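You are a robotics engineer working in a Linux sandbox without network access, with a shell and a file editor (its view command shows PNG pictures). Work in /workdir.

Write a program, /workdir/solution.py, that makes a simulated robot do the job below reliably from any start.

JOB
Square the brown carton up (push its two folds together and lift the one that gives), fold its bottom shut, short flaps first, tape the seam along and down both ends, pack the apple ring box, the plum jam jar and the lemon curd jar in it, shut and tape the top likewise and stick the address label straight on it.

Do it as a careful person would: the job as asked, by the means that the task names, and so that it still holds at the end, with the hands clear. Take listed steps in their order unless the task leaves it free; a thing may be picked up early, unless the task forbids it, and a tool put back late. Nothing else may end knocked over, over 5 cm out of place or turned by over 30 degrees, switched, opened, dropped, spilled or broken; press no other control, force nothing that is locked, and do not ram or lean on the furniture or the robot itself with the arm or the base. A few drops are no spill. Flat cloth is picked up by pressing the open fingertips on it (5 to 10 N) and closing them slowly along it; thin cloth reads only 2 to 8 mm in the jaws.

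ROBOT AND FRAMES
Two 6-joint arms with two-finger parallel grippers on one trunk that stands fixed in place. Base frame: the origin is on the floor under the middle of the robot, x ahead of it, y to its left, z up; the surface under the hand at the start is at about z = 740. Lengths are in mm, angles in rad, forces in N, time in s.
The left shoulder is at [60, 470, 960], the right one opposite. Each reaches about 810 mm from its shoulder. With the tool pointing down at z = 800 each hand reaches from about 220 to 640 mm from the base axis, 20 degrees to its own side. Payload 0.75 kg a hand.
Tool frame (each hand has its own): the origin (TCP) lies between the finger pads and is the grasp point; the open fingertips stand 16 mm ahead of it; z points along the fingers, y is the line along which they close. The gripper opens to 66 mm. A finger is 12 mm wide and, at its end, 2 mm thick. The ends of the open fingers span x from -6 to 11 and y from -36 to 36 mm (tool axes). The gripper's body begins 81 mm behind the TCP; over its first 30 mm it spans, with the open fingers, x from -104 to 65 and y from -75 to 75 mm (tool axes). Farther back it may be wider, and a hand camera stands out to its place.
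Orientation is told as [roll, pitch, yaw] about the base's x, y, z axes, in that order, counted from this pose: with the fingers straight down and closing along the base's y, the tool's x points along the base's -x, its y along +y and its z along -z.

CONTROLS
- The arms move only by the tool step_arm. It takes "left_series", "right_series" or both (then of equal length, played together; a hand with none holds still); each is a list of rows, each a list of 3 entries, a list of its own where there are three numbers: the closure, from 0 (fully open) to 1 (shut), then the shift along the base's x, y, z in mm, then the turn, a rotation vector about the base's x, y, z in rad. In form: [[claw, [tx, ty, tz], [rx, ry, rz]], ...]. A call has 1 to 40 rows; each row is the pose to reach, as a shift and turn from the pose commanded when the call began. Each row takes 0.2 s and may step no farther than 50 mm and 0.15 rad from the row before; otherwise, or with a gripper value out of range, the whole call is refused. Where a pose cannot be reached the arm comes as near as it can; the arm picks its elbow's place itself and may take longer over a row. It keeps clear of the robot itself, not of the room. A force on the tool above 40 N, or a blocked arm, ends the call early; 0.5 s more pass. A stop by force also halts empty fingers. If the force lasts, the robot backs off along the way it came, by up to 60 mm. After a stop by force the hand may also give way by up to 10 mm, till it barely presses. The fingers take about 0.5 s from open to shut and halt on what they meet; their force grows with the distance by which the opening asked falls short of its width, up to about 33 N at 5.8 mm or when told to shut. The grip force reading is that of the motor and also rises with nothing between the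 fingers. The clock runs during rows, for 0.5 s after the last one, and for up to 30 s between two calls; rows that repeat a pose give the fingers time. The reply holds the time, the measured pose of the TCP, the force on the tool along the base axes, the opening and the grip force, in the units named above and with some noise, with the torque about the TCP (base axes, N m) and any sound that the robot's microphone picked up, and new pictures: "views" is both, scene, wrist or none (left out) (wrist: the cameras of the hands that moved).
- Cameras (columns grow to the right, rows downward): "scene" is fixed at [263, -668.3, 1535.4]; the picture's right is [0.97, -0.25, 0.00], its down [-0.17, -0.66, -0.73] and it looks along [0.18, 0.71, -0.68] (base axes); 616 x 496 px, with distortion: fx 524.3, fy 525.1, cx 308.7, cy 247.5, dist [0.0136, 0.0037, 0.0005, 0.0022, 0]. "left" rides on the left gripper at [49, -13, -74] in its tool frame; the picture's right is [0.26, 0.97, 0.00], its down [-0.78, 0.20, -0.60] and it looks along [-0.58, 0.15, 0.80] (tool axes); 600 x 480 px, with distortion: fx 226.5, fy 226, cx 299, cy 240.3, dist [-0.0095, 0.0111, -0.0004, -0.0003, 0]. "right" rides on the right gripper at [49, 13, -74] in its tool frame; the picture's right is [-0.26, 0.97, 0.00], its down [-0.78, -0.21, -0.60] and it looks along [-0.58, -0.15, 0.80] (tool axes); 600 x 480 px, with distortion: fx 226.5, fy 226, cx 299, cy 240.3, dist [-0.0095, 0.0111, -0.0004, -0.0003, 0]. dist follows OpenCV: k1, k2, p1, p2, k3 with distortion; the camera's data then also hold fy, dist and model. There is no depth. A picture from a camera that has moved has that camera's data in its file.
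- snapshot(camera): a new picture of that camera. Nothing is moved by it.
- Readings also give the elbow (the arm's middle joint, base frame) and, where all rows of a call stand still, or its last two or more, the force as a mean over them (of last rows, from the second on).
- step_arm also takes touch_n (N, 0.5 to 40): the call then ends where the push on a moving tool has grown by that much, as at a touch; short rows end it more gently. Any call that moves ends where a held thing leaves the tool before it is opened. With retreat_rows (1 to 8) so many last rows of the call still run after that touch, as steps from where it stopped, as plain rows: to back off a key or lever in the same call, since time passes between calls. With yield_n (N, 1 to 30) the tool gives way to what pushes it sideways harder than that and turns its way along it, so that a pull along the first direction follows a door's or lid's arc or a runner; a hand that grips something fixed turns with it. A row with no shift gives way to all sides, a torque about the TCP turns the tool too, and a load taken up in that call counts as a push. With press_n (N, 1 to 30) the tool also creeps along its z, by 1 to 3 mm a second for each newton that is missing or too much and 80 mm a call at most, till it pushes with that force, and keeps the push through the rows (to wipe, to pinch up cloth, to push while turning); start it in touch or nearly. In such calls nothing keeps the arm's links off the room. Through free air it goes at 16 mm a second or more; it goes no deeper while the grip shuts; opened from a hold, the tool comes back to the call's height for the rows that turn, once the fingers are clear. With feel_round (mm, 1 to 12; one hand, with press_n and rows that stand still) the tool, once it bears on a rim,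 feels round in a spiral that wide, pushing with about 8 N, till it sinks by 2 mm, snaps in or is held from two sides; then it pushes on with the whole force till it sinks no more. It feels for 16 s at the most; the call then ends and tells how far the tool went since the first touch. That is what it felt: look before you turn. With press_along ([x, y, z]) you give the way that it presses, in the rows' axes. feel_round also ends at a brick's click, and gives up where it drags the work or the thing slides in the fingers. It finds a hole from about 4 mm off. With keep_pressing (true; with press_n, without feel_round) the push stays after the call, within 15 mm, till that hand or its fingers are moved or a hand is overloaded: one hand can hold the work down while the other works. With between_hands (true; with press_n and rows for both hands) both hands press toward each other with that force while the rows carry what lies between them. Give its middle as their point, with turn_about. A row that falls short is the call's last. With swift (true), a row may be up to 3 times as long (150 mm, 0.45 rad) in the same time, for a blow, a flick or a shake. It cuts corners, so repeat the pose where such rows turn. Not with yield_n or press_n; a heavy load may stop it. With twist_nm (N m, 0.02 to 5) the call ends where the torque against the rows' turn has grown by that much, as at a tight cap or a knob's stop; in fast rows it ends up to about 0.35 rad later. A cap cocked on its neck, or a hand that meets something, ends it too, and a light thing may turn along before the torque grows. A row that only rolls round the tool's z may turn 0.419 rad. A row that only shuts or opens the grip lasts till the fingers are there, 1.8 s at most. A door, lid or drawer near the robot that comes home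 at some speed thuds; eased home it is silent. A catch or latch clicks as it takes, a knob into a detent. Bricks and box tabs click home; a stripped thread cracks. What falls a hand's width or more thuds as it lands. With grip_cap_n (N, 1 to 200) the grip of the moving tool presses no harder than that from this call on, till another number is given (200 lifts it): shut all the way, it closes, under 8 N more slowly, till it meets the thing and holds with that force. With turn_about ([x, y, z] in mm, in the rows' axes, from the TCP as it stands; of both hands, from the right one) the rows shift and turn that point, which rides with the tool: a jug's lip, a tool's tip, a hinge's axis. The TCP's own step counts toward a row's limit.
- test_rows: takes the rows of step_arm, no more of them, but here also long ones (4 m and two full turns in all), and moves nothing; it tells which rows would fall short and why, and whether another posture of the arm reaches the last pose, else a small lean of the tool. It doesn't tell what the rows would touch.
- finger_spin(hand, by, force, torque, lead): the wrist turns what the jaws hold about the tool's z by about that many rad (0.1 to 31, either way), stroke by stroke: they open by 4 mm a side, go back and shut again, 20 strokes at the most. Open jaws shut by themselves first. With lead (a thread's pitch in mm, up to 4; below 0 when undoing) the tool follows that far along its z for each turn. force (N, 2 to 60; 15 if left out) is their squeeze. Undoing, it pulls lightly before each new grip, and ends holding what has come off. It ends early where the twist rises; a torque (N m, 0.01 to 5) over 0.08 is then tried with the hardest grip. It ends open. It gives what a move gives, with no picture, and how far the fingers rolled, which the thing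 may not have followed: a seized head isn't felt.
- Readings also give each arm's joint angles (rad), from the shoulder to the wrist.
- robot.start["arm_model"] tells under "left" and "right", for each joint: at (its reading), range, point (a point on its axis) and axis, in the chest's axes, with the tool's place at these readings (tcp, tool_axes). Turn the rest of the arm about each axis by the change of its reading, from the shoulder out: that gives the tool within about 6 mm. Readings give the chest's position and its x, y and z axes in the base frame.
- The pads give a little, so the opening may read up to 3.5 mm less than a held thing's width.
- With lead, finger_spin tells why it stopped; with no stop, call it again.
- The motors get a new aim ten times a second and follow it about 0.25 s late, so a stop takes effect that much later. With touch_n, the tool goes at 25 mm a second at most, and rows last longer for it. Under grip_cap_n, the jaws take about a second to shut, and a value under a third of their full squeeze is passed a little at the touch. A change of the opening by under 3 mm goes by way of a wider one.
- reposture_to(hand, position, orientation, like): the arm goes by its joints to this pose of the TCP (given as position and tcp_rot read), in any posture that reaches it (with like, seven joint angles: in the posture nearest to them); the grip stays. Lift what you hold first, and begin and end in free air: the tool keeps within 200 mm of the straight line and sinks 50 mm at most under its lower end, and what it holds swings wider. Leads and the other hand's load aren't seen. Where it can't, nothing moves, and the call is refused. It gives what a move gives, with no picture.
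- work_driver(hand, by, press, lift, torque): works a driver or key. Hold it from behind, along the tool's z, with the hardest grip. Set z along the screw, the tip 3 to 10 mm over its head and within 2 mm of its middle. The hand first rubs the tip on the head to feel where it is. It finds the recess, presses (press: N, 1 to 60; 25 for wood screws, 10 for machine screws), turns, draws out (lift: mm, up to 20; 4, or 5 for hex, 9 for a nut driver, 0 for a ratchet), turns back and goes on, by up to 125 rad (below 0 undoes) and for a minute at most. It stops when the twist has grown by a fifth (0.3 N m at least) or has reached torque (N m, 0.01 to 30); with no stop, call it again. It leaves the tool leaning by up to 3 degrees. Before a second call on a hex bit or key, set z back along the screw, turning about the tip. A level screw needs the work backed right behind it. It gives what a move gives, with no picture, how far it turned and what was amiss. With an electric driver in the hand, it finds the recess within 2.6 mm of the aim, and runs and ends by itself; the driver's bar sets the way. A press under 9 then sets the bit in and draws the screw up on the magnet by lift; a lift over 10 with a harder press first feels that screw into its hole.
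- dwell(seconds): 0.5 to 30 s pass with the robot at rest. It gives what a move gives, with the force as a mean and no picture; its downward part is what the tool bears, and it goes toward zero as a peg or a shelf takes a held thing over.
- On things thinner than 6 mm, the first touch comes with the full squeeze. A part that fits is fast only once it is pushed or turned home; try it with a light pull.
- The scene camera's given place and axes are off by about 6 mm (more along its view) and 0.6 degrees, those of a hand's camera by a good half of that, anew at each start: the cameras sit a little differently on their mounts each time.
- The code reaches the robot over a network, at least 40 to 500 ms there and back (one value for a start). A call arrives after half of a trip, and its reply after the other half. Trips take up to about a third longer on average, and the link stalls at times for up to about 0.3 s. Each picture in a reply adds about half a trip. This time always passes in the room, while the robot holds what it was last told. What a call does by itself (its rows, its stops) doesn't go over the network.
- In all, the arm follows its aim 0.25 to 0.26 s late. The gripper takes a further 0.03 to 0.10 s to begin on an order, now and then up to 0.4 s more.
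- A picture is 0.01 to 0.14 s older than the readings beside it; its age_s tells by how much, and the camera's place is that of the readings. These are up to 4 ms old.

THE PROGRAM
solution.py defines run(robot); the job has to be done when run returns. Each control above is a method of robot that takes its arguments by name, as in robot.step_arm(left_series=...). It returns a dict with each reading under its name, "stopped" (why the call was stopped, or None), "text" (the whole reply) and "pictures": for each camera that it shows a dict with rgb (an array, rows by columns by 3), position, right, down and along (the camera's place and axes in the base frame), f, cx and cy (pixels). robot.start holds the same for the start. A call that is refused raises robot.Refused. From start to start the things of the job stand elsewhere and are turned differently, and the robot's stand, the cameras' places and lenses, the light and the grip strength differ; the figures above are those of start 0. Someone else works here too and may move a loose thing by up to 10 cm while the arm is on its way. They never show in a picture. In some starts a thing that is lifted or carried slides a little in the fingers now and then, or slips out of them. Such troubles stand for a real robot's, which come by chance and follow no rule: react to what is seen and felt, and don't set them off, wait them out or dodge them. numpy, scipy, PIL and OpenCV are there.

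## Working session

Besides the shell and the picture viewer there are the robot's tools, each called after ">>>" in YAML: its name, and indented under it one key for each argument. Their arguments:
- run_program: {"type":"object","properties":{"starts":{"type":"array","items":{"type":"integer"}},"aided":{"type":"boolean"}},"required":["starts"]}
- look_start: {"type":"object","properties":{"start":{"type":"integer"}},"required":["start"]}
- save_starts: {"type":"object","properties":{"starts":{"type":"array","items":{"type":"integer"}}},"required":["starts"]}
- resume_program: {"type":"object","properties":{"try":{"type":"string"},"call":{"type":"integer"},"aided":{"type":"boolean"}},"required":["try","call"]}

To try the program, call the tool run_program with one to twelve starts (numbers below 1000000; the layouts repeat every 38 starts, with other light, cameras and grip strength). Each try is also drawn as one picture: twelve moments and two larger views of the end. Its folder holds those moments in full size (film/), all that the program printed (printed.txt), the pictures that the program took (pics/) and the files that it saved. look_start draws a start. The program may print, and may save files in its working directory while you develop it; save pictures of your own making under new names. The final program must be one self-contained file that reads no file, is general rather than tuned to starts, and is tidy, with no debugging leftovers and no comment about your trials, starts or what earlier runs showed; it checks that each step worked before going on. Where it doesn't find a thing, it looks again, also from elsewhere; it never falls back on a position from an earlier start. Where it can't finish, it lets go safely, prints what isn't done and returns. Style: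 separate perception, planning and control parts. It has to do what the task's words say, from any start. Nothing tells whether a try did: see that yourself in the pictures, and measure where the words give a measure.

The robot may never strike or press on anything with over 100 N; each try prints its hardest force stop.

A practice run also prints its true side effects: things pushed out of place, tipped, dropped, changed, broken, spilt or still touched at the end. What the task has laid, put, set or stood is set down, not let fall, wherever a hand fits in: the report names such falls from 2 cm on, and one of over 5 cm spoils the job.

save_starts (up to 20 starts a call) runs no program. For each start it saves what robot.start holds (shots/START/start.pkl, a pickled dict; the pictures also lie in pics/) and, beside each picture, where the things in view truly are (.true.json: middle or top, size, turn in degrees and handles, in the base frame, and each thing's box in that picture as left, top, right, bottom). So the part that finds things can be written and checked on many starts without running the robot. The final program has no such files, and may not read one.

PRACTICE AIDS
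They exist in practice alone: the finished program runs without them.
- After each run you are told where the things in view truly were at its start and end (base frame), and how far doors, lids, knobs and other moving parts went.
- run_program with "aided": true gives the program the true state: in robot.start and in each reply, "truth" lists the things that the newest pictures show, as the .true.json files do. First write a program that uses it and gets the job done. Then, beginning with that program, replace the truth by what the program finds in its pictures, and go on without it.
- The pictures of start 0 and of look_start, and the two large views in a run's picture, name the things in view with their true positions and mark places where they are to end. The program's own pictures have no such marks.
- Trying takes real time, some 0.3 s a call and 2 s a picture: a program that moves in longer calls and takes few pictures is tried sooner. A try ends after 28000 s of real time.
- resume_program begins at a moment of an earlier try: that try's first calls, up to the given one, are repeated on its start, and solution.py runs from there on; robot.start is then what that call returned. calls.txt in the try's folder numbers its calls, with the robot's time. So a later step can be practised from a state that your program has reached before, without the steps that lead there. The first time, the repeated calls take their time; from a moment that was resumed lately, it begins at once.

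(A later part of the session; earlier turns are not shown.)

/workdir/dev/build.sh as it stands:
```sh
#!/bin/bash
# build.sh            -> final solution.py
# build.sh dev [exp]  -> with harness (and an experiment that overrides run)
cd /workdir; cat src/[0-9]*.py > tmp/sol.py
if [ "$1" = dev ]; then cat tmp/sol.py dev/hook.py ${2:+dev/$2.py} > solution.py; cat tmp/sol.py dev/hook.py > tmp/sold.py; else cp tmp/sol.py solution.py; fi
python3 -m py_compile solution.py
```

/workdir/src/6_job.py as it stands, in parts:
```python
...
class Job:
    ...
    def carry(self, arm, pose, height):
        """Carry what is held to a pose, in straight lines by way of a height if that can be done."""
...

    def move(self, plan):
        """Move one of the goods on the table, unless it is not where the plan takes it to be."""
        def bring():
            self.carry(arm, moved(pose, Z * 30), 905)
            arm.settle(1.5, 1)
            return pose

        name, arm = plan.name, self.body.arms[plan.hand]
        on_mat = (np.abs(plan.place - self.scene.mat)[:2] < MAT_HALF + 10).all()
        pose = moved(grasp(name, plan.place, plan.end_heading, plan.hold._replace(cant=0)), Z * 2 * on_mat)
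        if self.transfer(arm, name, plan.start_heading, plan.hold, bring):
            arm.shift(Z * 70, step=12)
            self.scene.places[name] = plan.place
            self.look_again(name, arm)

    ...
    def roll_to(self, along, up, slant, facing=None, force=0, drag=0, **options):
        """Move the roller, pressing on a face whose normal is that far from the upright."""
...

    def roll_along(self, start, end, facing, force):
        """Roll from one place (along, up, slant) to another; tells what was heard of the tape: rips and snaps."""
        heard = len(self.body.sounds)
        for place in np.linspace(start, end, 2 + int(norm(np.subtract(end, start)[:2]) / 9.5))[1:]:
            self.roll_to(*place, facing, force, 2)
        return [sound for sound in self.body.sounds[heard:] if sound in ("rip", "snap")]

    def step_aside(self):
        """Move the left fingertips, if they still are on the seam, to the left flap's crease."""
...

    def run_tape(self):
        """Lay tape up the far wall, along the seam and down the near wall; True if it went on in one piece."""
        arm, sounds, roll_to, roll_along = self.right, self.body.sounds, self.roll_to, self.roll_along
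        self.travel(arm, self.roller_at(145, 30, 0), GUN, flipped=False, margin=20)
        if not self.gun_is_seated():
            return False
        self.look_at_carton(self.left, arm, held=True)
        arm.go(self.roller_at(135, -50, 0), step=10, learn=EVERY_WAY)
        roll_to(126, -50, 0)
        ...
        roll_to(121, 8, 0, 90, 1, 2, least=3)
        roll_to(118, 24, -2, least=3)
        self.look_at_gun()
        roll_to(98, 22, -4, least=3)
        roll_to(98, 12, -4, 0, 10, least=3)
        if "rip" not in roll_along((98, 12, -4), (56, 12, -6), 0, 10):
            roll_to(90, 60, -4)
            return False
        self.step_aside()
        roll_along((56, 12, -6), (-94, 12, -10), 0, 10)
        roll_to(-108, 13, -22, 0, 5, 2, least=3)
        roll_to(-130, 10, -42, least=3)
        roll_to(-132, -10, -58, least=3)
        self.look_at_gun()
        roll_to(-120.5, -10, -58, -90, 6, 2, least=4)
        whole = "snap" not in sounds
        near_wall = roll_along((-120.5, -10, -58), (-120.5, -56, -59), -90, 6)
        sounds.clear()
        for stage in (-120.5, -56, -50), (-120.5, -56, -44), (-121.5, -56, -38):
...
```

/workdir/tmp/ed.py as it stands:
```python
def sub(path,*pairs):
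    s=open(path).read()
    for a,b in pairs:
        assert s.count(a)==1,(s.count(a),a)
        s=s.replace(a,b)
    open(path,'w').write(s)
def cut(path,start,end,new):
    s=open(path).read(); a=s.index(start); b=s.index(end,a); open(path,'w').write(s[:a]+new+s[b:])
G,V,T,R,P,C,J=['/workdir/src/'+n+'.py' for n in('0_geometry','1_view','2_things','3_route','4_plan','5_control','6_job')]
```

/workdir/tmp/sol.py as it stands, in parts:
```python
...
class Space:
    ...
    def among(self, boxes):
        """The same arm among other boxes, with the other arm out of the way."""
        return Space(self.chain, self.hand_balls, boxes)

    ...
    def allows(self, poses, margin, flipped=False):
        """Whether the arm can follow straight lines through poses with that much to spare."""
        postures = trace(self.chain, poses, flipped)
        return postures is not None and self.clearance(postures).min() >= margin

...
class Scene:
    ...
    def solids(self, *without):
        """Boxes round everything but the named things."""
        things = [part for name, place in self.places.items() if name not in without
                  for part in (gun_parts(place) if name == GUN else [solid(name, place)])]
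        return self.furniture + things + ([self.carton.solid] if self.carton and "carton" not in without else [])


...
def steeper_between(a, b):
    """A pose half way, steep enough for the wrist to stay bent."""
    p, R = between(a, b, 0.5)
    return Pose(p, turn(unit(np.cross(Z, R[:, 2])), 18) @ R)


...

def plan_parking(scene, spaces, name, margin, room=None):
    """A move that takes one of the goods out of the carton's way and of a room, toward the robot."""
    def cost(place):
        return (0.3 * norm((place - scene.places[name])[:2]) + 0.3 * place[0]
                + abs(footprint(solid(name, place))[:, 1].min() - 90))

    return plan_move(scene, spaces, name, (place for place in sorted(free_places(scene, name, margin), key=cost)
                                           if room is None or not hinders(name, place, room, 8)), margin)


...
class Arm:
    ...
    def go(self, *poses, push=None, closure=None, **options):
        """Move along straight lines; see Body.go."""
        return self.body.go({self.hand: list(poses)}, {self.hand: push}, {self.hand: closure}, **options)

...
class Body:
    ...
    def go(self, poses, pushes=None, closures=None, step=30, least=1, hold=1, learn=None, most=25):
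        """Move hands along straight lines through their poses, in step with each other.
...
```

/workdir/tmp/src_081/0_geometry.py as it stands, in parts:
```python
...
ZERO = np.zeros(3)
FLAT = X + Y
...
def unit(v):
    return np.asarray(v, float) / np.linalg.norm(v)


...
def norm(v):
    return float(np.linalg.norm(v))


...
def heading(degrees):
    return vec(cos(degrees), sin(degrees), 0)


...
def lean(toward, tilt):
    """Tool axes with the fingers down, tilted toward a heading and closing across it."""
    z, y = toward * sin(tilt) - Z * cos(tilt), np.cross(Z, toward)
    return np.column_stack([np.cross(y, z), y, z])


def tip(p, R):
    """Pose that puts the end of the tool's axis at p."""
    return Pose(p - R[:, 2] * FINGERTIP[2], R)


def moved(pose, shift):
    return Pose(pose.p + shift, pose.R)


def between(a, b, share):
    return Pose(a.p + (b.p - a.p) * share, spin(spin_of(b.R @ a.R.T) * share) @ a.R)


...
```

```bash
cd /workdir/tmp; cat > e86.py <<'EOF'
from ed import *
cut(J,'    def roll_along(self','    def run_tape(self','''    def roll_along(self, start, end, facing, force, stride=9.5):
        """Roll from one place (along, up, slant) to another; tells what was heard of the tape: rips and snaps."""
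        heard = len(self.body.sounds)
        for place in np.linspace(start, end, 2 + int(norm(np.subtract(end, start)[:2]) / stride))[1:]:
            self.roll_to(*place, facing, force, 2)
        return [sound for sound in self.body.sounds[heard:] if sound in ("rip", "snap")]

    def hold_left_flap(self, across, force):
        """Set the shut left fingertips down anew, that far from the seam.

        Far from the seam they must press lightly, or a flap on which the carton stands folds under.
        """
        left, carton = self.left, self.scene.carton
        pose = tip(carton.rim + carton.n * across - carton.e * 5 + Z * 2, lean(heading(carton.yaw - 75), 50))
        shut = left.closure == 1
        left.go(moved(left.aim, Z * (18 if shut else 30)), push=ZERO, least=2)
        left.trim = ZERO
        way = [moved(pose, Z * 18)] if shut else [steeper_between(left.aim, moved(pose, Z * 35)), moved(pose, Z * 35)]
        left.go(*way, closure=1, step=15, learn=FLAT)
        left.go(pose, push=-Z * force, step=8)

''')
sub(J,('''        self.step_aside()
        roll_along((56, 12, -6), (-94, 12, -10), 0, 10)
''','''        self.hold_left_flap(60, 8)
        roll_along((56, 12, -6), (-94, 12, -18), 0, 10, 17)
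        self.hold_left_flap(30, 18)
'''),
('roll_to(-108, 13, -22, 0, 5, 2, least=3)','roll_to(-108, 13, -25, 0, 5, 2, least=3)'),
('''    def move(self, plan):
        """Move one of the goods on the table, unless it is not where the plan takes it to be."""
        def bring():
            self.carry(arm, moved(pose, Z * 30), 905)
''','''    def carry_low(self, arm, pose):
        """Carry what is held just above the table, so that it cannot fall far, or else over the other things."""
        way = low_way(self.scene, self.space(arm), arm.aim, pose)
        if way:
            with suppress(Unreachable):
                return arm.go(*way, step=16)
        return self.carry(arm, pose, 905)

    def move(self, plan):
        """Move one of the goods on the table, unless it is not where the plan takes it to be."""
        def bring():
            self.carry_low(arm, moved(pose, Z * 30))
'''))
sub(P,('''def plan_parking(scene''','''def low_way(scene, space, start, end):
    """Poses that take a held thing between the other things, without rising or leaving the table, or None."""
    space, middle = space.among(scene.solids()[1:]), between(start, end, 0.5)
    across = np.cross(Z, unit(end.p - start.p))
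    for aside in 0, 40, -40, 80, -80, 120, -120:
        via = moved(middle, across * aside)
        if via.p[0] > scene.edge + 35 and via.p[1] < scene.mat[1] + 460 and space.allows([start, via, end], 0):
            return via, end
    return None


def plan_parking(scene'''))
EOF
python3 e86.py; cd ..; grep -n "step_aside" -r src dev/*.py; grep -n "^def unit" -A4 src/0_geometry.py; cat tmp/fs2.sh; sed -n 1,60p dev/sim.py
```

```text
55:def unit(v):
56-    return np.asarray(v, float) / np.linalg.norm(v)
57-
58-
59:def unit_rows(v):
60-    return v / (np.linalg.norm(v, axis=-1, keepdims=True) + 1e-9)
61-
62-
63-def norm(v):
cat "$@" | sed 's/\. */ /g; s/ \(arms:-7\|l-room:2\|l-cart:-12\|.-cart:-4\|r-cart:-14\|l-cart:-29\|l-room:-1\)@[a-z_:0-9]*//g; s/ r-room:-[0-9]*@roll_to:[0-9]*//; s/pics=.*cpu=/c/; s/ [a-z]-[a-z ]*:[012]@[a-z_:0-9]*//g; s/:[0-9][0-9][0-9][0-9]//g; s/  */ /g; s/\[ /[/g; s/ \]/]/g' | cut -c1-${W:-260}
"""offline kinematic dry run of the whole job over layouts: python3 dev/sim.py [layouts] ; V=1 verbose"""
import sys,os,traceback; sys.path.insert(0,'/workdir/tmp')
import sol as S, pickle, numpy as np, time
from sol import *
np.set_printoptions(precision=0,suppress=True,linewidth=200)
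W=pickle.load(open('/workdir/data/layouts.pkl','rb')); VERB=int(os.environ.get('V',0))
class Robot:
    class Refused(Exception): pass
    def reposture_to(s,**k): s.jumps+=1; raise s.Refused()
def where():
    return '/'.join('%s:%d'%(f.name,f.lineno) for f in traceback.extract_stack() if f.filename.endswith('sol.py') and f.lineno>JOB0)[-60:]
JOB0=[i for i,l in enumerate(open('/workdir/tmp/sol.py')) if l.startswith('class Job')][0]
BEND={}
def dry(n,jit=0):
    BEND.clear()
    T,m=W[n]; r=Robot(); r.jumps=0; r.start=pickle.load(open(f'/workdir/shots/{n}/start.pkl','rb')); j=Job(r); b=j.body; clock=[0,0]; low={}; notes=[]; rng=np.random.default_rng(jit)
    def send(rows):
        k=len(next(iter(rows.values()))); clock[0]+=.2*k+.8; Q={h:np.array([x.goal for x in rows[h]]) if h in rows else np.tile(a.goal,(k,1)) for h,a in b.arms.items()}
        B={h:a.chain.balls(Q[h],a.shape(rows[h][-1].closure if h in rows else None)) for h,a in b.arms.items()}
        d=(np.linalg.norm(B[LEFT][0][:,:,None]-B[RIGHT][0][:,None],axis=3)-B[LEFT][1][:,None]-B[RIGHT][1]).min(); D={'arms':d}
        for h in rows:
            a=b.arms[h]; P,rad=B[h]; keep=np.r_[np.ones(10,bool),a.shape()[:,2]<-20] ; keep[28:]=False
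            D[h[0]+'-plat']=Space(a.chain,a.shape(),[]).clearance(Q[h]).min()-8
            if j.scene:
                D[h[0]+'-leaf']=(distances(P,j.scene.furniture[2])-rad).min()
                D[h[0]+'-table']=(distances(P,j.scene.furniture[0])-rad)[:,keep].min()
                for nm,pl in j.scene.places.items():
                    if nm!=FLAT_CARTON and not(nm==GUN and (j.in_hand or 'gun' in where())) and not(nm in GOODS and ('transfer' in where() or 'reach_for' in where())) and not (nm==LABEL and 'label' in where()): D[h[0]+'-'+nm[:5]]=min((distances(P,x)-rad).min() for x in (gun_parts(pl) if nm==GUN else [solid(nm,pl)]))
                c=j.scene.carton
                if c and c.rolls and 'fold' not in where() and 'put_in' not in where(): D[h[0]+'-cart']=(distances(P,c.solid)-rad)[:,keep].min()
            bend=np.degrees(Q[h][:,2].min())-11.3; w=where().split('/'); kk=h[0]+':'+(w[-2] if 'travel' in w[-1] else w[-1]).split(':')[0]; BEND[kk]=min(BEND.get(kk,999),bend)
            if 'travel' not in where(): D[h[0]+'-room']=min(min(a.chain.room(q),abs(q[4])-.17) for q in Q[h])*100-1
            a.command,a.closure,a.goal,a.way,a.push=rows[h][-1]; a.q=a.goal; a.gap=66*(1-a.closure)
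            if a.closure==1 and (('transfer' in where() or 'reach_for' in where()) or len(a.held)): a.gap=48 if j.in_hand is None else 22
        if 'roll_along' in where() or 'roll_to' in where(): b.sounds.append('rip')
        if VERB>1: print(where(),{k:round(v) for k,v in D.items() if v<20},*[np.degrees(Q[h][-1]) for h in rows])
        for k,v in D.items():
            if v<3 and v<low.get(k,(99,))[0]: low[k]=(v,where().split('/')[-1])
    b.send=send
    def req(c,t):
        if 'no free' in t or 'reach' in t or 'cannot' in t or 'no room' in t: REQ(c,t)
    S.require=req
    lf=j.lift_fold
    def survey():
        R_=np.random.default_rng(n+100*jit)
        j.scene=sc=Scene(level(T.get('mat',m),0))
        for nm in GOODS+(LABEL,): sc.places[nm]=vec(*T[nm]['centre'][:2],wrapped(T[nm]['yaw']+90*(nm==LABEL),180))
        g=T.get('blue tape gun',dict(centre=[m[0]+R_.uniform(0,75),m[1]-R_.uniform(305,350)],yaw=R_.uniform(-5,23))); sc.places[GUN]=vec(*g['centre'][:2],g['yaw'])
        c=T.get('brown carton',dict(centre=[m[0]-10,m[1]+70,0],yaw=-100)); sc.places[FLAT_CARTON]=vec(*(vec(*c['centre'])+heading(c['yaw'])*80)[:2],c['yaw'])
        j.rest(j.right); j.rest(j.left)
    j.survey=survey
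    def look(*a,**k): clock[1]+=2; return 0
    def lookc(*a,**k):
        clock[1]+=3; c=j.scene.carton
        if jit and 'centre' in where() and 'reach' not in where() and norm(c[:3]-j.scene.spot(c.rolls))<1: d=rng.uniform(-1,1,3)*(16,16,5); j.scene.carton=c._replace(x=c.x+d[0],y=c.y+d[1],yaw=c.yaw+d[2])
        return 0
    S.seam_is_taped=lambda *a:True; j.pictures=lambda *a:[]; j.look_again=look; j.look_at_carton=lookc; j.look_at_gun=lambda:True; j.find_near=lambda *a:None; j.search=lambda *a:None; b.snapshot=lambda n:None; S.find=lambda *a:vec(0,0,-30)
    for nm in('move','slide_flat_carton'):
        def wrap(f,nm=nm):
            def g(*a):
```

```bash
cd /workdir; sed -i 's/across = np.cross(Z, unit(end.p - start.p))/across = np.cross(Z, unit_rows(end.p - start.p))/' src/4_plan.py; grep -n "step_aside\|roll_along" dev/hook.py | head -3; dev/build.sh dev x3; sed 's/^BEND={}/BEND={}\nLW=S.low_way\ndef lw(*a):\n    r=LW(*a); print("low",r is not None,end=" "); return r\nS.low_way=lw/' dev/sim.py > dev/sim2.py; (N=1 python3 dev/sim2.py 15 9 5 > tmp/a.txt 2>&1 & N=1 python3 dev/sim2.py 22 34 37 > tmp/b.txt 2>&1; wait); W=420 sh tmp/fs2.sh tmp/a.txt tmp/b.txt
```

```text
109:            if VERBOSE and 'roll_along' not in [f.name for f in traceback.extract_stack()]: log('       #%d %s:%d'%(r.n,fr.name[:10],fr.lineno),hands())
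low True low True 15 ok t=1104 c25 l-lemon:-1@clamp r-plat:-4@travel l-plum :-15@clamp lemo[329 23 -33]>[319 102 0]l0 flat[452 -257 -100]>[400 -226 -90]-45 appl[410 172 -7]>[319 66 -90]l0
low True low True low True 9 ok t=1095 c25 r-plat:-4@travel lemo[307 194 69]>[311 54 0]l0 plum[413 193 11]>[311 54 0]l0 appl[557 87 -64]>[311 54 -30]l0
low True low True low True 5 ok t=1101 c26 r-plat:-4@travel lemo[416 266 -53]>[315 54 0]l0 appl[516 167 -13]>[315 54 -30]l0 plum[309 331 65]>[315 54 0]l0
low True low True 22 ok t=1068 c26 r-plat:-4@travel flat[469 -128 -80]>[440 -130 -98]-30 appl[452 211 8]>[319 66 -90]l0 lemo[303 273 40]>[319 54 0]l0
low True low True low False 34 ok t=1118 c25 r-plat:-4@travel flat[446 -151 -76]>[440 -94 -76] lemo[324 212 -67]>[347 54 0]l0 plum[429 223 39]>[347 54 0]l0 appl[631 118 -1]>[347 66 -90]l15
low True low True low True 37 ok t=1126 c23 r-plat:-4@travel flat[406 -229 -84]>[400 -214 -84] plum[430 141 87]>[307 54 0]l0 appl[385 250 77]>[307 66 -90]l0 lemo[616 58 -39]>[307 54 0]l2
```

```bash
cd /workdir; V=2 N=1 python3 dev/sim.py 22 2>&1 | grep "run_tape" | grep "arms" | sed 's/.*run_tape/run_tape/' | cut -c1-150 | awk '!s[$1]++' | head -20; sed -n 240,244p runs/081_start136/calls.txt | cut -c1-300; ls runs/081_start136
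```

```text
run_tape:2457/hold_left_flap:2432 {'arms': 19, 'l-room': 20} [ 49.  40.  65.  48.  46. -69.]
run_tape:2457/hold_left_flap:2433 {'arms': 13, 'l-cart': 7, 'l-room': 20} [ 49.  41.  66.  50.  44. -72.]
run_tape:2458/roll_to:2409 {'arms': 15} [ 75. -12. 108. -30.  41.   7.]
240 483.1 s step_arm
241 484.3 s step_arm
242 485.5 s step_arm
243 486.9 s step_arm
244 488.3 s step_arm
calls.txt
film
film.png
log.txt
pics
printed.txt
solution.py
state.pkl
```

```bash
cd /workdir; dev/build.sh; wc -l solution.py; grep -n "truth\|open(\|pickle" solution.py; rm -rf tmp/src_082; cp -r src tmp/src_082; df -h . | tail -1
```

```text
2576 solution.py
/dev/vda        252G  4.9G   77G   6% /
```

>>> run_program:
  starts: [182,183,184,185,186,187,188,189,190,191,192,193]

```text
start 182: the program ran to its end; ended at 1419 s after 709 calls; force stops 0; side effects: none; picture: runs/082_start182/film.png
truly, at the start (base frame, mm): brown carton middle [373.0, -182.0, 744.0], turned -72.0 degrees; apple ring box middle [494.0, 55.0, 771.0], turned 11.0 degrees; brown carton inside top [333.0, -195.0, 825.0], turned -72.0 degrees; plum jam jar middle [311.0, 74.0, 775.0], turned 139.0 degrees; lemon curd jar middle [418.0, 152.0, 775.0], turned 107.0 degrees; address label middle [607.0, 61.0, 815.0], turned -104.0 degrees; brown carton left bottom flap middle [285.0, -184.0, 750.0], turned to 0.0 degrees (shut 90.0, open 0.0); brown carton left wall middle [365.0, -158.0, 750.0], turned to 2.0 degrees (shut 90.0, open 0.0); brown carton front bottom flap middle [289.0, -209.0, 744.0], turned to 0.0 degrees (shut 90.0, open 0.0); brown carton left top flap middle [446.0, -132.0, 750.0], turned to 0.0 degrees (shut 90.0, open 0.0); brown carton front top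 flap middle [458.0, -154.0, 744.0], turned to 0.0 degrees (shut 90.0, open 0.0); brown carton back wall middle [422.0, -334.0, 753.0], turned to 178.0 degrees (shut 90.0, open 0.0); brown carton back bottom flap middle [338.0, -361.0, 753.0], turned to 0.0 degrees (shut 90.0, open 0.0); brown carton right bottom flap middle [349.0, -384.0, 747.0], turned to -0.0 degrees (shut 90.0, open 0.0); brown carton right wall middle [430.0, -358.0, 747.0], turned to 2.0 degrees (shut 90.0, open 0.0); brown carton back top flap middle [507.0, -306.0, 753.0], turned to 0.0 degrees (shut 90.0, open 0.0)
truly, at the end (base frame, mm): brown carton middle [473.0, 14.0, 792.0], turned -30.0 degrees; address label middle [454.0, -24.0, 842.0], turned -119.0 degrees; brown carton back top flap middle [417.0, -95.0, 840.0], turned to 89.8 degrees (shut 90.0, open 0.0); brown carton back wall middle [396.0, -130.0, 792.0], turned to 92.3 degrees (shut 90.0, open 0.0); brown carton left top flap middle [378.0, -24.0, 836.0], turned to 89.9 degrees (shut 90.0, open 0.0); brown carton left wall middle [342.0, -5.0, 792.0], turned to 87.7 degrees (shut 90.0, open 0.0); brown carton front top flap middle [452.0, -21.0, 840.0], turned to 90.2 degrees (shut 90.0, open 0.0); brown carton right top flap middle [491.0, -92.0, 836.0], turned to 89.9 degrees (shut 90.0, open 0.0)
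truly, parts that move: brown carton left bottom flap turns from 90 (shut) to 0 (open) degrees: 0 at the start, 0 to 110.8 on the way, 89.7 at the end; brown carton left wall turns from 90 (shut) to 0 (open) degrees: 2 at the start, 2 to 135 on the way, 87.7 at the end; brown carton front bottom flap turns from 90 (shut) to 0 (open) degrees: 0 at the start, 0 to 90.3 on the way, 90 at the end; brown carton left top flap turns from 90 (shut) to 0 (open) degrees: 0 at the start, 0 to 106.6 on the way, 89.9 at the end; brown carton front top flap turns from 90 (shut) to 0 (open) degrees: 0 at the start, -4.3 to 90.3 on the way, 90.2 at the end; brown carton back wall turns from 90 (shut) to 0 (open) degrees: 178 at the start, 45 to 178 on the way, 92.3 at the end; brown carton back bottom flap turns from 90 (shut) to 0 (open) degrees: 0 at the start, 0 to 90.3 on the way, 90 at the end; brown carton right bottom flap turns from 90 (shut) to 0 (open) degrees: -0 at the start, -0 to 109.9 on the way, 89.7 at the end
The carton is packed, taped and labelled.

start 183: the program ran to its end; ended at 1243 s after 708 calls; force stops 0; side effects: none; picture: runs/082_start183/film.png
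truly, at the start (base frame, mm): apple ring box middle [627.0, 71.0, 771.0], turned -180.0 degrees; brown carton inside top [413.0, -154.0, 825.0], turned -83.0 degrees; plum jam jar middle [300.0, 65.0, 775.0], turned 47.0 degrees; lemon curd jar middle [358.0, 167.0, 775.0], turned 134.0 degrees; address label middle [577.0, 180.0, 815.0], turned -90.0 degrees; brown carton left bottom flap middle [368.0, -134.0, 750.0], turned to 0.0 degrees (shut 90.0, open 0.0); brown carton front bottom flap middle [367.0, -160.0, 744.0], turned to 0.0 degrees (shut 90.0, open 0.0); brown carton left wall middle [452.0, -124.0, 750.0], turned to 2.0 degrees (shut 90.0, open 0.0); brown carton back bottom flap middle [386.0, -318.0, 753.0], turned to 0.0 degrees (shut 90.0, open 0.0); brown carton left top flap middle [537.0, -114.0, 750.0], turned to 0.0 degrees (shut 90.0, open 0.0); brown carton front top flap middle [543.0, -138.0, 744.0], turned to 0.0 degrees (shut 90.0, open 0.0); brown carton back wall middle [474.0, -308.0, 753.0], turned to 178.0 degrees (shut 90.0, open 0.0); brown carton right bottom flap middle [393.0, -343.0, 747.0], turned to -0.0 degrees (shut 90.0, open 0.0); brown carton right wall middle [477.0, -333.0, 747.0], turned to 2.0 degrees (shut 90.0, open 0.0); brown carton back top flap middle [563.0, -297.0, 753.0], turned to 0.0 degrees (shut 90.0, open 0.0); brown carton right top flap middle [562.0, -323.0, 747.0], turned to -0.0 degrees (shut 90.0, open 0.0)
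truly, at the end (base frame, mm): brown carton middle [465.0, 19.0, 792.0], turned -30.0 degrees; address label middle [449.0, -19.0, 842.0], turned -121.0 degrees; brown carton back top flap middle [408.0, -90.0, 840.0], turned to 89.7 degrees (shut 90.0, open 0.0); brown carton back wall middle [388.0, -126.0, 792.0], turned to 92.4 degrees (shut 90.0, open 0.0); brown carton left top flap middle [370.0, -19.0, 836.0], turned to 89.9 degrees (shut 90.0, open 0.0); brown carton left wall middle [334.0, 0.0, 792.0], turned to 87.6 degrees (shut 90.0, open 0.0); brown carton front top flap middle [444.0, -16.0, 840.0], turned to 90.2 degrees (shut 90.0, open 0.0); brown carton right top flap middle [483.0, -88.0, 836.0], turned to 89.9 degrees (shut 90.0, open 0.0)
truly, parts that move: brown carton left bottom flap turns from 90 (shut) to 0 (open) degrees: 0 at the start, 0 to 115.7 on the way, 89.7 at the end; brown carton front bottom flap turns from 90 (shut) to 0 (open) degrees: 0 at the start, -0.5 to 90.3 on the way, 90 at the end; brown carton left wall turns from 90 (shut) to 0 (open) degrees: 2 at the start, 2 to 135 on the way, 87.6 at the end; brown carton back bottom flap turns from 90 (shut) to 0 (open) degrees: 0 at the start, -2.1 to 90.3 on the way, 90 at the end; brown carton left top flap turns from 90 (shut) to 0 (open) degrees: 0 at the start, 0 to 106.5 on the way, 89.9 at the end; brown carton front top flap turns from 90 (shut) to 0 (open) degrees: 0 at the start, -2.7 to 90.3 on the way, 90.2 at the end; brown carton back wall turns from 90 (shut) to 0 (open) degrees: 178 at the start, 45 to 178 on the way, 92.4 at the end; brown carton right bottom flap turns from 90 (shut) to 0 (open) degrees: -0 at the start, -0.1 to 107.8 on the way, 89.7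 at the end
The carton is packed, taped and labelled.

start 184: the program ran to its end; ended at 1430 s after 733 calls; force stops 0; side effects: none; picture: runs/082_start184/film.png
truly, at the start (base frame, mm): brown carton middle [507.0, -144.0, 744.0], turned -93.0 degrees; apple ring box middle [581.0, 86.0, 771.0], turned 175.0 degrees; brown carton inside top [465.0, -142.0, 825.0], turned -93.0 degrees; plum jam jar middle [444.0, 78.0, 775.0], turned -3.0 degrees; lemon curd jar middle [356.0, 179.0, 775.0], turned -140.0 degrees; address label middle [524.0, 207.0, 815.0], turned -97.0 degrees; brown carton left bottom flap middle [423.0, -115.0, 750.0], turned to 0.0 degrees (shut 90.0, open 0.0); brown carton front bottom flap middle [418.0, -140.0, 744.0], turned to 0.0 degrees (shut 90.0, open 0.0); label feeder middle [549.0, 203.0, 777.0], turned -97.0 degrees; brown carton back bottom flap middle [411.0, -300.0, 753.0], turned to 0.0 degrees (shut 90.0, open 0.0); brown carton left wall middle [508.0, -119.0, 750.0], turned to 2.0 degrees (shut 90.0, open 0.0); brown carton right bottom flap middle [414.0, -325.0, 747.0], turned to -0.0 degrees (shut 90.0, open 0.0); brown carton back wall middle [500.0, -304.0, 753.0], turned to 178.0 degrees (shut 90.0, open 0.0); brown carton right wall middle [499.0, -329.0, 747.0], turned to 2.0 degrees (shut 90.0, open 0.0); brown carton left top flap middle [593.0, -123.0, 750.0], turned to 0.0 degrees (shut 90.0, open 0.0); brown carton front top flap middle [596.0, -148.0, 744.0], turned to 0.0 degrees (shut 90.0, open 0.0)
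truly, at the end (base frame, mm): brown carton middle [472.0, 16.0, 792.0], turned -31.0 degrees; address label middle [454.0, -21.0, 842.0], turned -121.0 degrees; brown carton back top flap middle [414.0, -93.0, 840.0], turned to 89.7 degrees (shut 90.0, open 0.0); brown carton back wall middle [394.0, -128.0, 792.0], turned to 92.4 degrees (shut 90.0, open 0.0); brown carton left top flap middle [377.0, -21.0, 836.0], turned to 89.9 degrees (shut 90.0, open 0.0); brown carton left wall middle [341.0, -2.0, 792.0], turned to 87.6 degrees (shut 90.0, open 0.0); brown carton front top flap middle [451.0, -19.0, 840.0], turned to 90.2 degrees (shut 90.0, open 0.0); brown carton right top flap middle [489.0, -92.0, 836.0], turned to 89.9 degrees (shut 90.0, open 0.0)
truly, parts that move: brown carton left bottom flap turns from 90 (shut) to 0 (open) degrees: 0 at the start, 0 to 112 on the way, 89.7 at the end; brown carton front bottom flap turns from 90 (shut) to 0 (open) degrees: 0 at the start, -2.8 to 90.3 on the way, 90 at the end; brown carton back bottom flap turns from 90 (shut) to 0 (open) degrees: 0 at the start, -1.6 to 90.3 on the way, 90 at the end; brown carton left wall turns from 90 (shut) to 0 (open) degrees: 2 at the start, 2 to 135 on the way, 87.6 at the end; brown carton right bottom flap turns from 90 (shut) to 0 (open) degrees: -0 at the start, -0 to 113.8 on the way, 89.7 at the end; brown carton back wall turns from 90 (shut) to 0 (open) degrees: 178 at the start, 45 to 178 on the way, 92.4 at the end; brown carton right wall turns from 90 (shut) to 0 (open) degrees: 2 at the start, 2 to 135 on the way, 87.6 at the end; brown carton left top flap turns from 90 (shut) to 0 (open) degrees: 0 at the start, 0 to 106.4 on the way, 89.9 at the end
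The carton is packed, taped and labelled.

start 185: the program ran to its end; ended at 1313 s after 719 calls; force stops 0; side effects: none; picture: runs/082_start185/film.png
truly, at the start (base frame, mm): brown carton middle [422.0, -150.0, 744.0], turned -76.0 degrees; apple ring box middle [453.0, 34.0, 771.0], turned 0.0 degrees; brown carton inside top [381.0, -160.0, 825.0], turned -76.0 degrees; plum jam jar middle [327.0, 36.0, 775.0], turned -89.0 degrees; lemon curd jar middle [422.0, 126.0, 775.0], turned 135.0 degrees; address label middle [586.0, 140.0, 815.0], turned -78.0 degrees; brown carton left bottom flap middle [334.0, -146.0, 750.0], turned to 0.0 degrees (shut 90.0, open 0.0); brown carton front bottom flap middle [336.0, -171.0, 744.0], turned to 0.0 degrees (shut 90.0, open 0.0); brown carton left wall middle [416.0, -125.0, 750.0], turned to 2.0 degrees (shut 90.0, open 0.0); brown carton back bottom flap middle [375.0, -327.0, 753.0], turned to 0.0 degrees (shut 90.0, open 0.0); brown carton back wall middle [461.0, -305.0, 753.0], turned to 178.0 degrees (shut 90.0, open 0.0); brown carton left top flap middle [498.0, -105.0, 750.0], turned to 0.0 degrees (shut 90.0, open 0.0); brown carton front top flap middle [508.0, -128.0, 744.0], turned to 0.0 degrees (shut 90.0, open 0.0); brown carton back top flap middle [547.0, -283.0, 753.0], turned to 0.0 degrees (shut 90.0, open 0.0); label feeder middle [612.0, 145.0, 777.0], turned -78.0 degrees
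truly, at the end (base frame, mm): brown carton middle [472.0, 19.0, 792.0], turned -29.0 degrees; address label middle [456.0, -17.0, 842.0], turned -119.0 degrees; brown carton back top flap middle [417.0, -91.0, 840.0], turned to 89.8 degrees (shut 90.0, open 0.0); brown carton back wall middle [397.0, -126.0, 792.0], turned to 92.3 degrees (shut 90.0, open 0.0); brown carton left top flap middle [377.0, -20.0, 836.0], turned to 89.9 degrees (shut 90.0, open 0.0); brown carton left wall middle [341.0, -1.0, 792.0], turned to 87.7 degrees (shut 90.0, open 0.0); brown carton front top flap middle [452.0, -16.0, 840.0], turned to 90.2 degrees (shut 90.0, open 0.0); brown carton right top flap middle [491.0, -87.0, 836.0], turned to 89.9 degrees (shut 90.0, open 0.0)
truly, parts that move: brown carton left bottom flap turns from 90 (shut) to 0 (open) degrees: 0 at the start, 0 to 110.9 on the way, 89.7 at the end; brown carton front bottom flap turns from 90 (shut) to 0 (open) degrees: 0 at the start, 0 to 90.3 on the way, 90.1 at the end; brown carton left wall turns from 90 (shut) to 0 (open) degrees: 2 at the start, 2 to 135 on the way, 87.7 at the end; brown carton back bottom flap turns from 90 (shut) to 0 (open) degrees: 0 at the start, -1.5 to 90.3 on the way, 90 at the end; brown carton back wall turns from 90 (shut) to 0 (open) degrees: 178 at the start, 45 to 178 on the way, 92.3 at the end; brown carton left top flap turns from 90 (shut) to 0 (open) degrees: 0 at the start, 0 to 106.9 on the way, 89.9 at the end; brown carton front top flap turns from 90 (shut) to 0 (open) degrees: 0 at the start, -3.6 to 90.3 on the way, 90.2 at the end; brown carton back top flap turns from 90 (shut) to 0 (open) degrees: 0 at the start, -1.5 to 90.3 on the way, 89.8 at the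 end
The carton is packed, taped and labelled.

start 186: the program ran to its end; ended at 1448 s after 736 calls; force stops 0; side effects: none; picture: runs/082_start186/film.png
truly, at the start (base frame, mm): brown carton middle [427.0, -73.0, 744.0], turned -76.0 degrees; apple ring box middle [631.0, 118.0, 771.0], turned -1.0 degrees; brown carton inside top [386.0, -83.0, 825.0], turned -76.0 degrees; plum jam jar middle [429.0, 223.0, 775.0], turned 39.0 degrees; lemon curd jar middle [324.0, 212.0, 775.0], turned -67.0 degrees; address label middle [564.0, 233.0, 815.0], turned -94.0 degrees; brown carton left bottom flap middle [338.0, -69.0, 750.0], turned to 0.0 degrees (shut 90.0, open 0.0); brown carton front bottom flap middle [341.0, -94.0, 744.0], turned to 0.0 degrees (shut 90.0, open 0.0); brown carton left wall middle [421.0, -48.0, 750.0], turned to 2.0 degrees (shut 90.0, open 0.0); brown carton back bottom flap middle [379.0, -249.0, 753.0], turned to 0.0 degrees (shut 90.0, open 0.0); brown carton back wall middle [465.0, -228.0, 753.0], turned to 178.0 degrees (shut 90.0, open 0.0); brown carton left top flap middle [503.0, -28.0, 750.0], turned to 0.0 degrees (shut 90.0, open 0.0); brown carton front top flap middle [513.0, -51.0, 744.0], turned to 0.0 degrees (shut 90.0, open 0.0); label feeder middle [590.0, 231.0, 777.0], turned -94.0 degrees; brown carton back top flap middle [552.0, -207.0, 753.0], turned to 0.0 degrees (shut 90.0, open 0.0)
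truly, at the end (base frame, mm): brown carton middle [462.0, 22.0, 792.0], turned -31.0 degrees; address label middle [442.0, -13.0, 842.0], turned -121.0 degrees; brown carton back top flap middle [405.0, -87.0, 840.0], turned to 89.8 degrees (shut 90.0, open 0.0); brown carton back wall middle [384.0, -122.0, 792.0], turned to 92.4 degrees (shut 90.0, open 0.0); brown carton left top flap middle [367.0, -15.0, 836.0], turned to 89.9 degrees (shut 90.0, open 0.0); brown carton left wall middle [331.0, 5.0, 792.0], turned to 87.6 degrees (shut 90.0, open 0.0); brown carton front top flap middle [442.0, -13.0, 840.0], turned to 90.2 degrees (shut 90.0, open 0.0)
truly, parts that move: brown carton left bottom flap turns from 90 (shut) to 0 (open) degrees: 0 at the start, 0 to 112.9 on the way, 89.7 at the end; brown carton front bottom flap turns from 90 (shut) to 0 (open) degrees: 0 at the start, -0.2 to 90.3 on the way, 90 at the end; brown carton left wall turns from 90 (shut) to 0 (open) degrees: 2 at the start, 2 to 135 on the way, 87.6 at the end; brown carton back bottom flap turns from 90 (shut) to 0 (open) degrees: 0 at the start, -0.3 to 90.3 on the way, 90 at the end; brown carton back wall turns from 90 (shut) to 0 (open) degrees: 178 at the start, 45 to 178 on the way, 92.4 at the end; brown carton left top flap turns from 90 (shut) to 0 (open) degrees: 0 at the start, 0 to 105.5 on the way, 89.9 at the end; brown carton front top flap turns from 90 (shut) to 0 (open) degrees: 0 at the start, -1.7 to 90.3 on the way, 90.2 at the end; brown carton back top flap turns from 90 (shut) to 0 (open) degrees: 0 at the start, -1.4 to 90.3 on the way, 89.8 at the end
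The carton is packed, taped and labelled.

start 187: the program ran to its end; ended at 926 s after 483 calls; force stops 0; side effects: none; picture: runs/082_start187/film.png
truly, at the start (base frame, mm): brown carton middle [472.0, -98.0, 744.0], turned -83.0 degrees; apple ring box middle [656.0, 109.0, 772.0], turned -88.0 degrees; brown carton inside top [430.0, -103.0, 825.0], turned -83.0 degrees; plum jam jar middle [412.0, 213.0, 775.0], turned 96.0 degrees; lemon curd jar middle [453.0, 112.0, 775.0], turned -170.0 degrees; address label middle [531.0, 257.0, 815.0], turned -92.0 degrees; brown carton left bottom flap middle [385.0, -83.0, 750.0], turned to 0.0 degrees (shut 90.0, open 0.0); brown carton front bottom flap middle [384.0, -108.0, 744.0], turned to 0.0 degrees (shut 90.0, open 0.0); brown carton back bottom flap middle [403.0, -267.0, 753.0], turned to 0.0 degrees (shut 90.0, open 0.0); brown carton left wall middle [469.0, -73.0, 750.0], turned to 2.0 degrees (shut 90.0, open 0.0); brown carton right bottom flap middle [410.0, -291.0, 747.0], turned to -0.0 degrees (shut 90.0, open 0.0); label feeder middle [557.0, 256.0, 777.0], turned -92.0 degrees; brown carton back wall middle [491.0, -256.0, 753.0], turned to 178.0 degrees (shut 90.0, open 0.0); brown carton right wall middle [495.0, -281.0, 747.0], turned to 2.0 degrees (shut 90.0, open 0.0); brown carton left top flap middle [553.0, -62.0, 750.0], turned to 0.0 degrees (shut 90.0, open 0.0); brown carton front top flap middle [560.0, -87.0, 744.0], turned to 0.0 degrees (shut 90.0, open 0.0)
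truly, at the end (base frame, mm): brown carton middle [391.0, -61.0, 792.0], turned 0.0 degrees; apple ring box middle [652.0, 98.0, 766.0], turned -103.0 degrees; plum jam jar middle [439.0, -179.0, 784.0], turned -51.0 degrees; lemon curd jar middle [437.0, -110.0, 784.0], turned -167.0 degrees; address label middle [531.0, 257.0, 815.0], turned -92.0 degrees; brown carton left top flap middle [287.0, -142.0, 877.0], turned to 0.0 degrees (shut 90.0, open 0.0); brown carton back top flap middle [397.0, -223.0, 881.0], turned to 1.2 degrees (shut 90.0, open 0.0); brown carton left wall middle [287.0, -142.0, 792.0], turned to 87.6 degrees (shut 90.0, open 0.0); brown carton front top flap middle [391.0, -61.0, 881.0], turned to 0.7 degrees (shut 90.0, open 0.0); brown carton back wall middle [396.0, -224.0, 792.0], turned to 92.4 degrees (shut 90.0, open 0.0); brown carton left bottom flap middle [328.0, -140.0, 748.0], turned to 89.8 degrees (shut 90.0, open 0.0); brown carton back bottom flap middle [397.0, -183.0, 744.0], turned to 89.9 degrees (shut 90.0, open 0.0); brown carton right top flap middle [501.0, -143.0, 877.0], turned to 0.2 degrees (shut 90.0, open 0.0); brown carton front bottom flap middle [391.0, -101.0, 744.0], turned to 90.1 degrees (shut 90.0, open 0.0); brown carton right bottom flap middle [460.0, -144.0, 748.0], turned to 89.8 degrees (shut 90.0, open 0.0); brown carton right wall middle [501.0, -143.0, 792.0], turned to 87.6 degrees (shut 90.0, open 0.0)
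truly, parts that move: brown carton left bottom flap turns from 90 (shut) to 0 (open) degrees: 0 at the start, 0 to 109.6 on the way, 89.8 at the end; brown carton front bottom flap turns from 90 (shut) to 0 (open) degrees: 0 at the start, 0 to 90.3 on the way, 90.1 at the end; brown carton back bottom flap turns from 90 (shut) to 0 (open) degrees: 0 at the start, -4.5 to 90.3 on the way, 89.9 at the end; brown carton left wall turns from 90 (shut) to 0 (open) degrees: 2 at the start, 2 to 135 on the way, 87.6 at the end; brown carton right bottom flap turns from 90 (shut) to 0 (open) degrees: -0 at the start, -0.1 to 107.9 on the way, 89.8 at the end; brown carton back wall turns from 90 (shut) to 0 (open) degrees: 178 at the start, 45 to 178 on the way, 92.4 at the end; brown carton right wall turns from 90 (shut) to 0 (open) degrees: 2 at the start, 2 to 135 on the way, 87.6 at the end; brown carton left top flap turns from 90 (shut) to 0 (open) degrees: 0 at the start, 0 to 0 on the way, 0 at the end
Stopped: the left hand fell short. Not done: pack the goods, fold the top shut, tape the top, stick the label on.

start 188: the program ran to its end; ended at 303 s after 99 calls; force stops 0; side effects: none; picture: runs/082_start188/film.png
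truly, at the start (base frame, mm): brown carton middle [404.0, -86.0, 744.0], turned -82.0 degrees; apple ring box middle [492.0, 197.0, 771.0], turned -78.0 degrees; brown carton inside top [363.0, -92.0, 825.0], turned -82.0 degrees; plum jam jar middle [371.0, 258.0, 775.0], turned -71.0 degrees; lemon curd jar middle [632.0, 130.0, 775.0], turned -108.0 degrees; address label middle [625.0, 253.0, 815.0], turned -92.0 degrees; brown carton left bottom flap middle [317.0, -73.0, 750.0], turned to 0.0 degrees (shut 90.0, open 0.0); brown carton left wall middle [401.0, -61.0, 750.0], turned to 2.0 degrees (shut 90.0, open 0.0); brown carton front bottom flap middle [316.0, -98.0, 744.0], turned to 0.0 degrees (shut 90.0, open 0.0); brown carton left top flap middle [485.0, -50.0, 750.0], turned to 0.0 degrees (shut 90.0, open 0.0); brown carton front top flap middle [492.0, -74.0, 744.0], turned to 0.0 degrees (shut 90.0, open 0.0); brown carton back bottom flap middle [338.0, -257.0, 753.0], turned to 0.0 degrees (shut 90.0, open 0.0); brown carton back wall middle [426.0, -245.0, 753.0], turned to 178.0 degrees (shut 90.0, open 0.0); brown carton right bottom flap middle [346.0, -281.0, 747.0], turned to -0.0 degrees (shut 90.0, open 0.0); brown carton right wall middle [430.0, -270.0, 747.0], turned to 2.0 degrees (shut 90.0, open 0.0); brown carton back top flap middle [514.0, -233.0, 753.0], turned to 0.0 degrees (shut 90.0, open 0.0)
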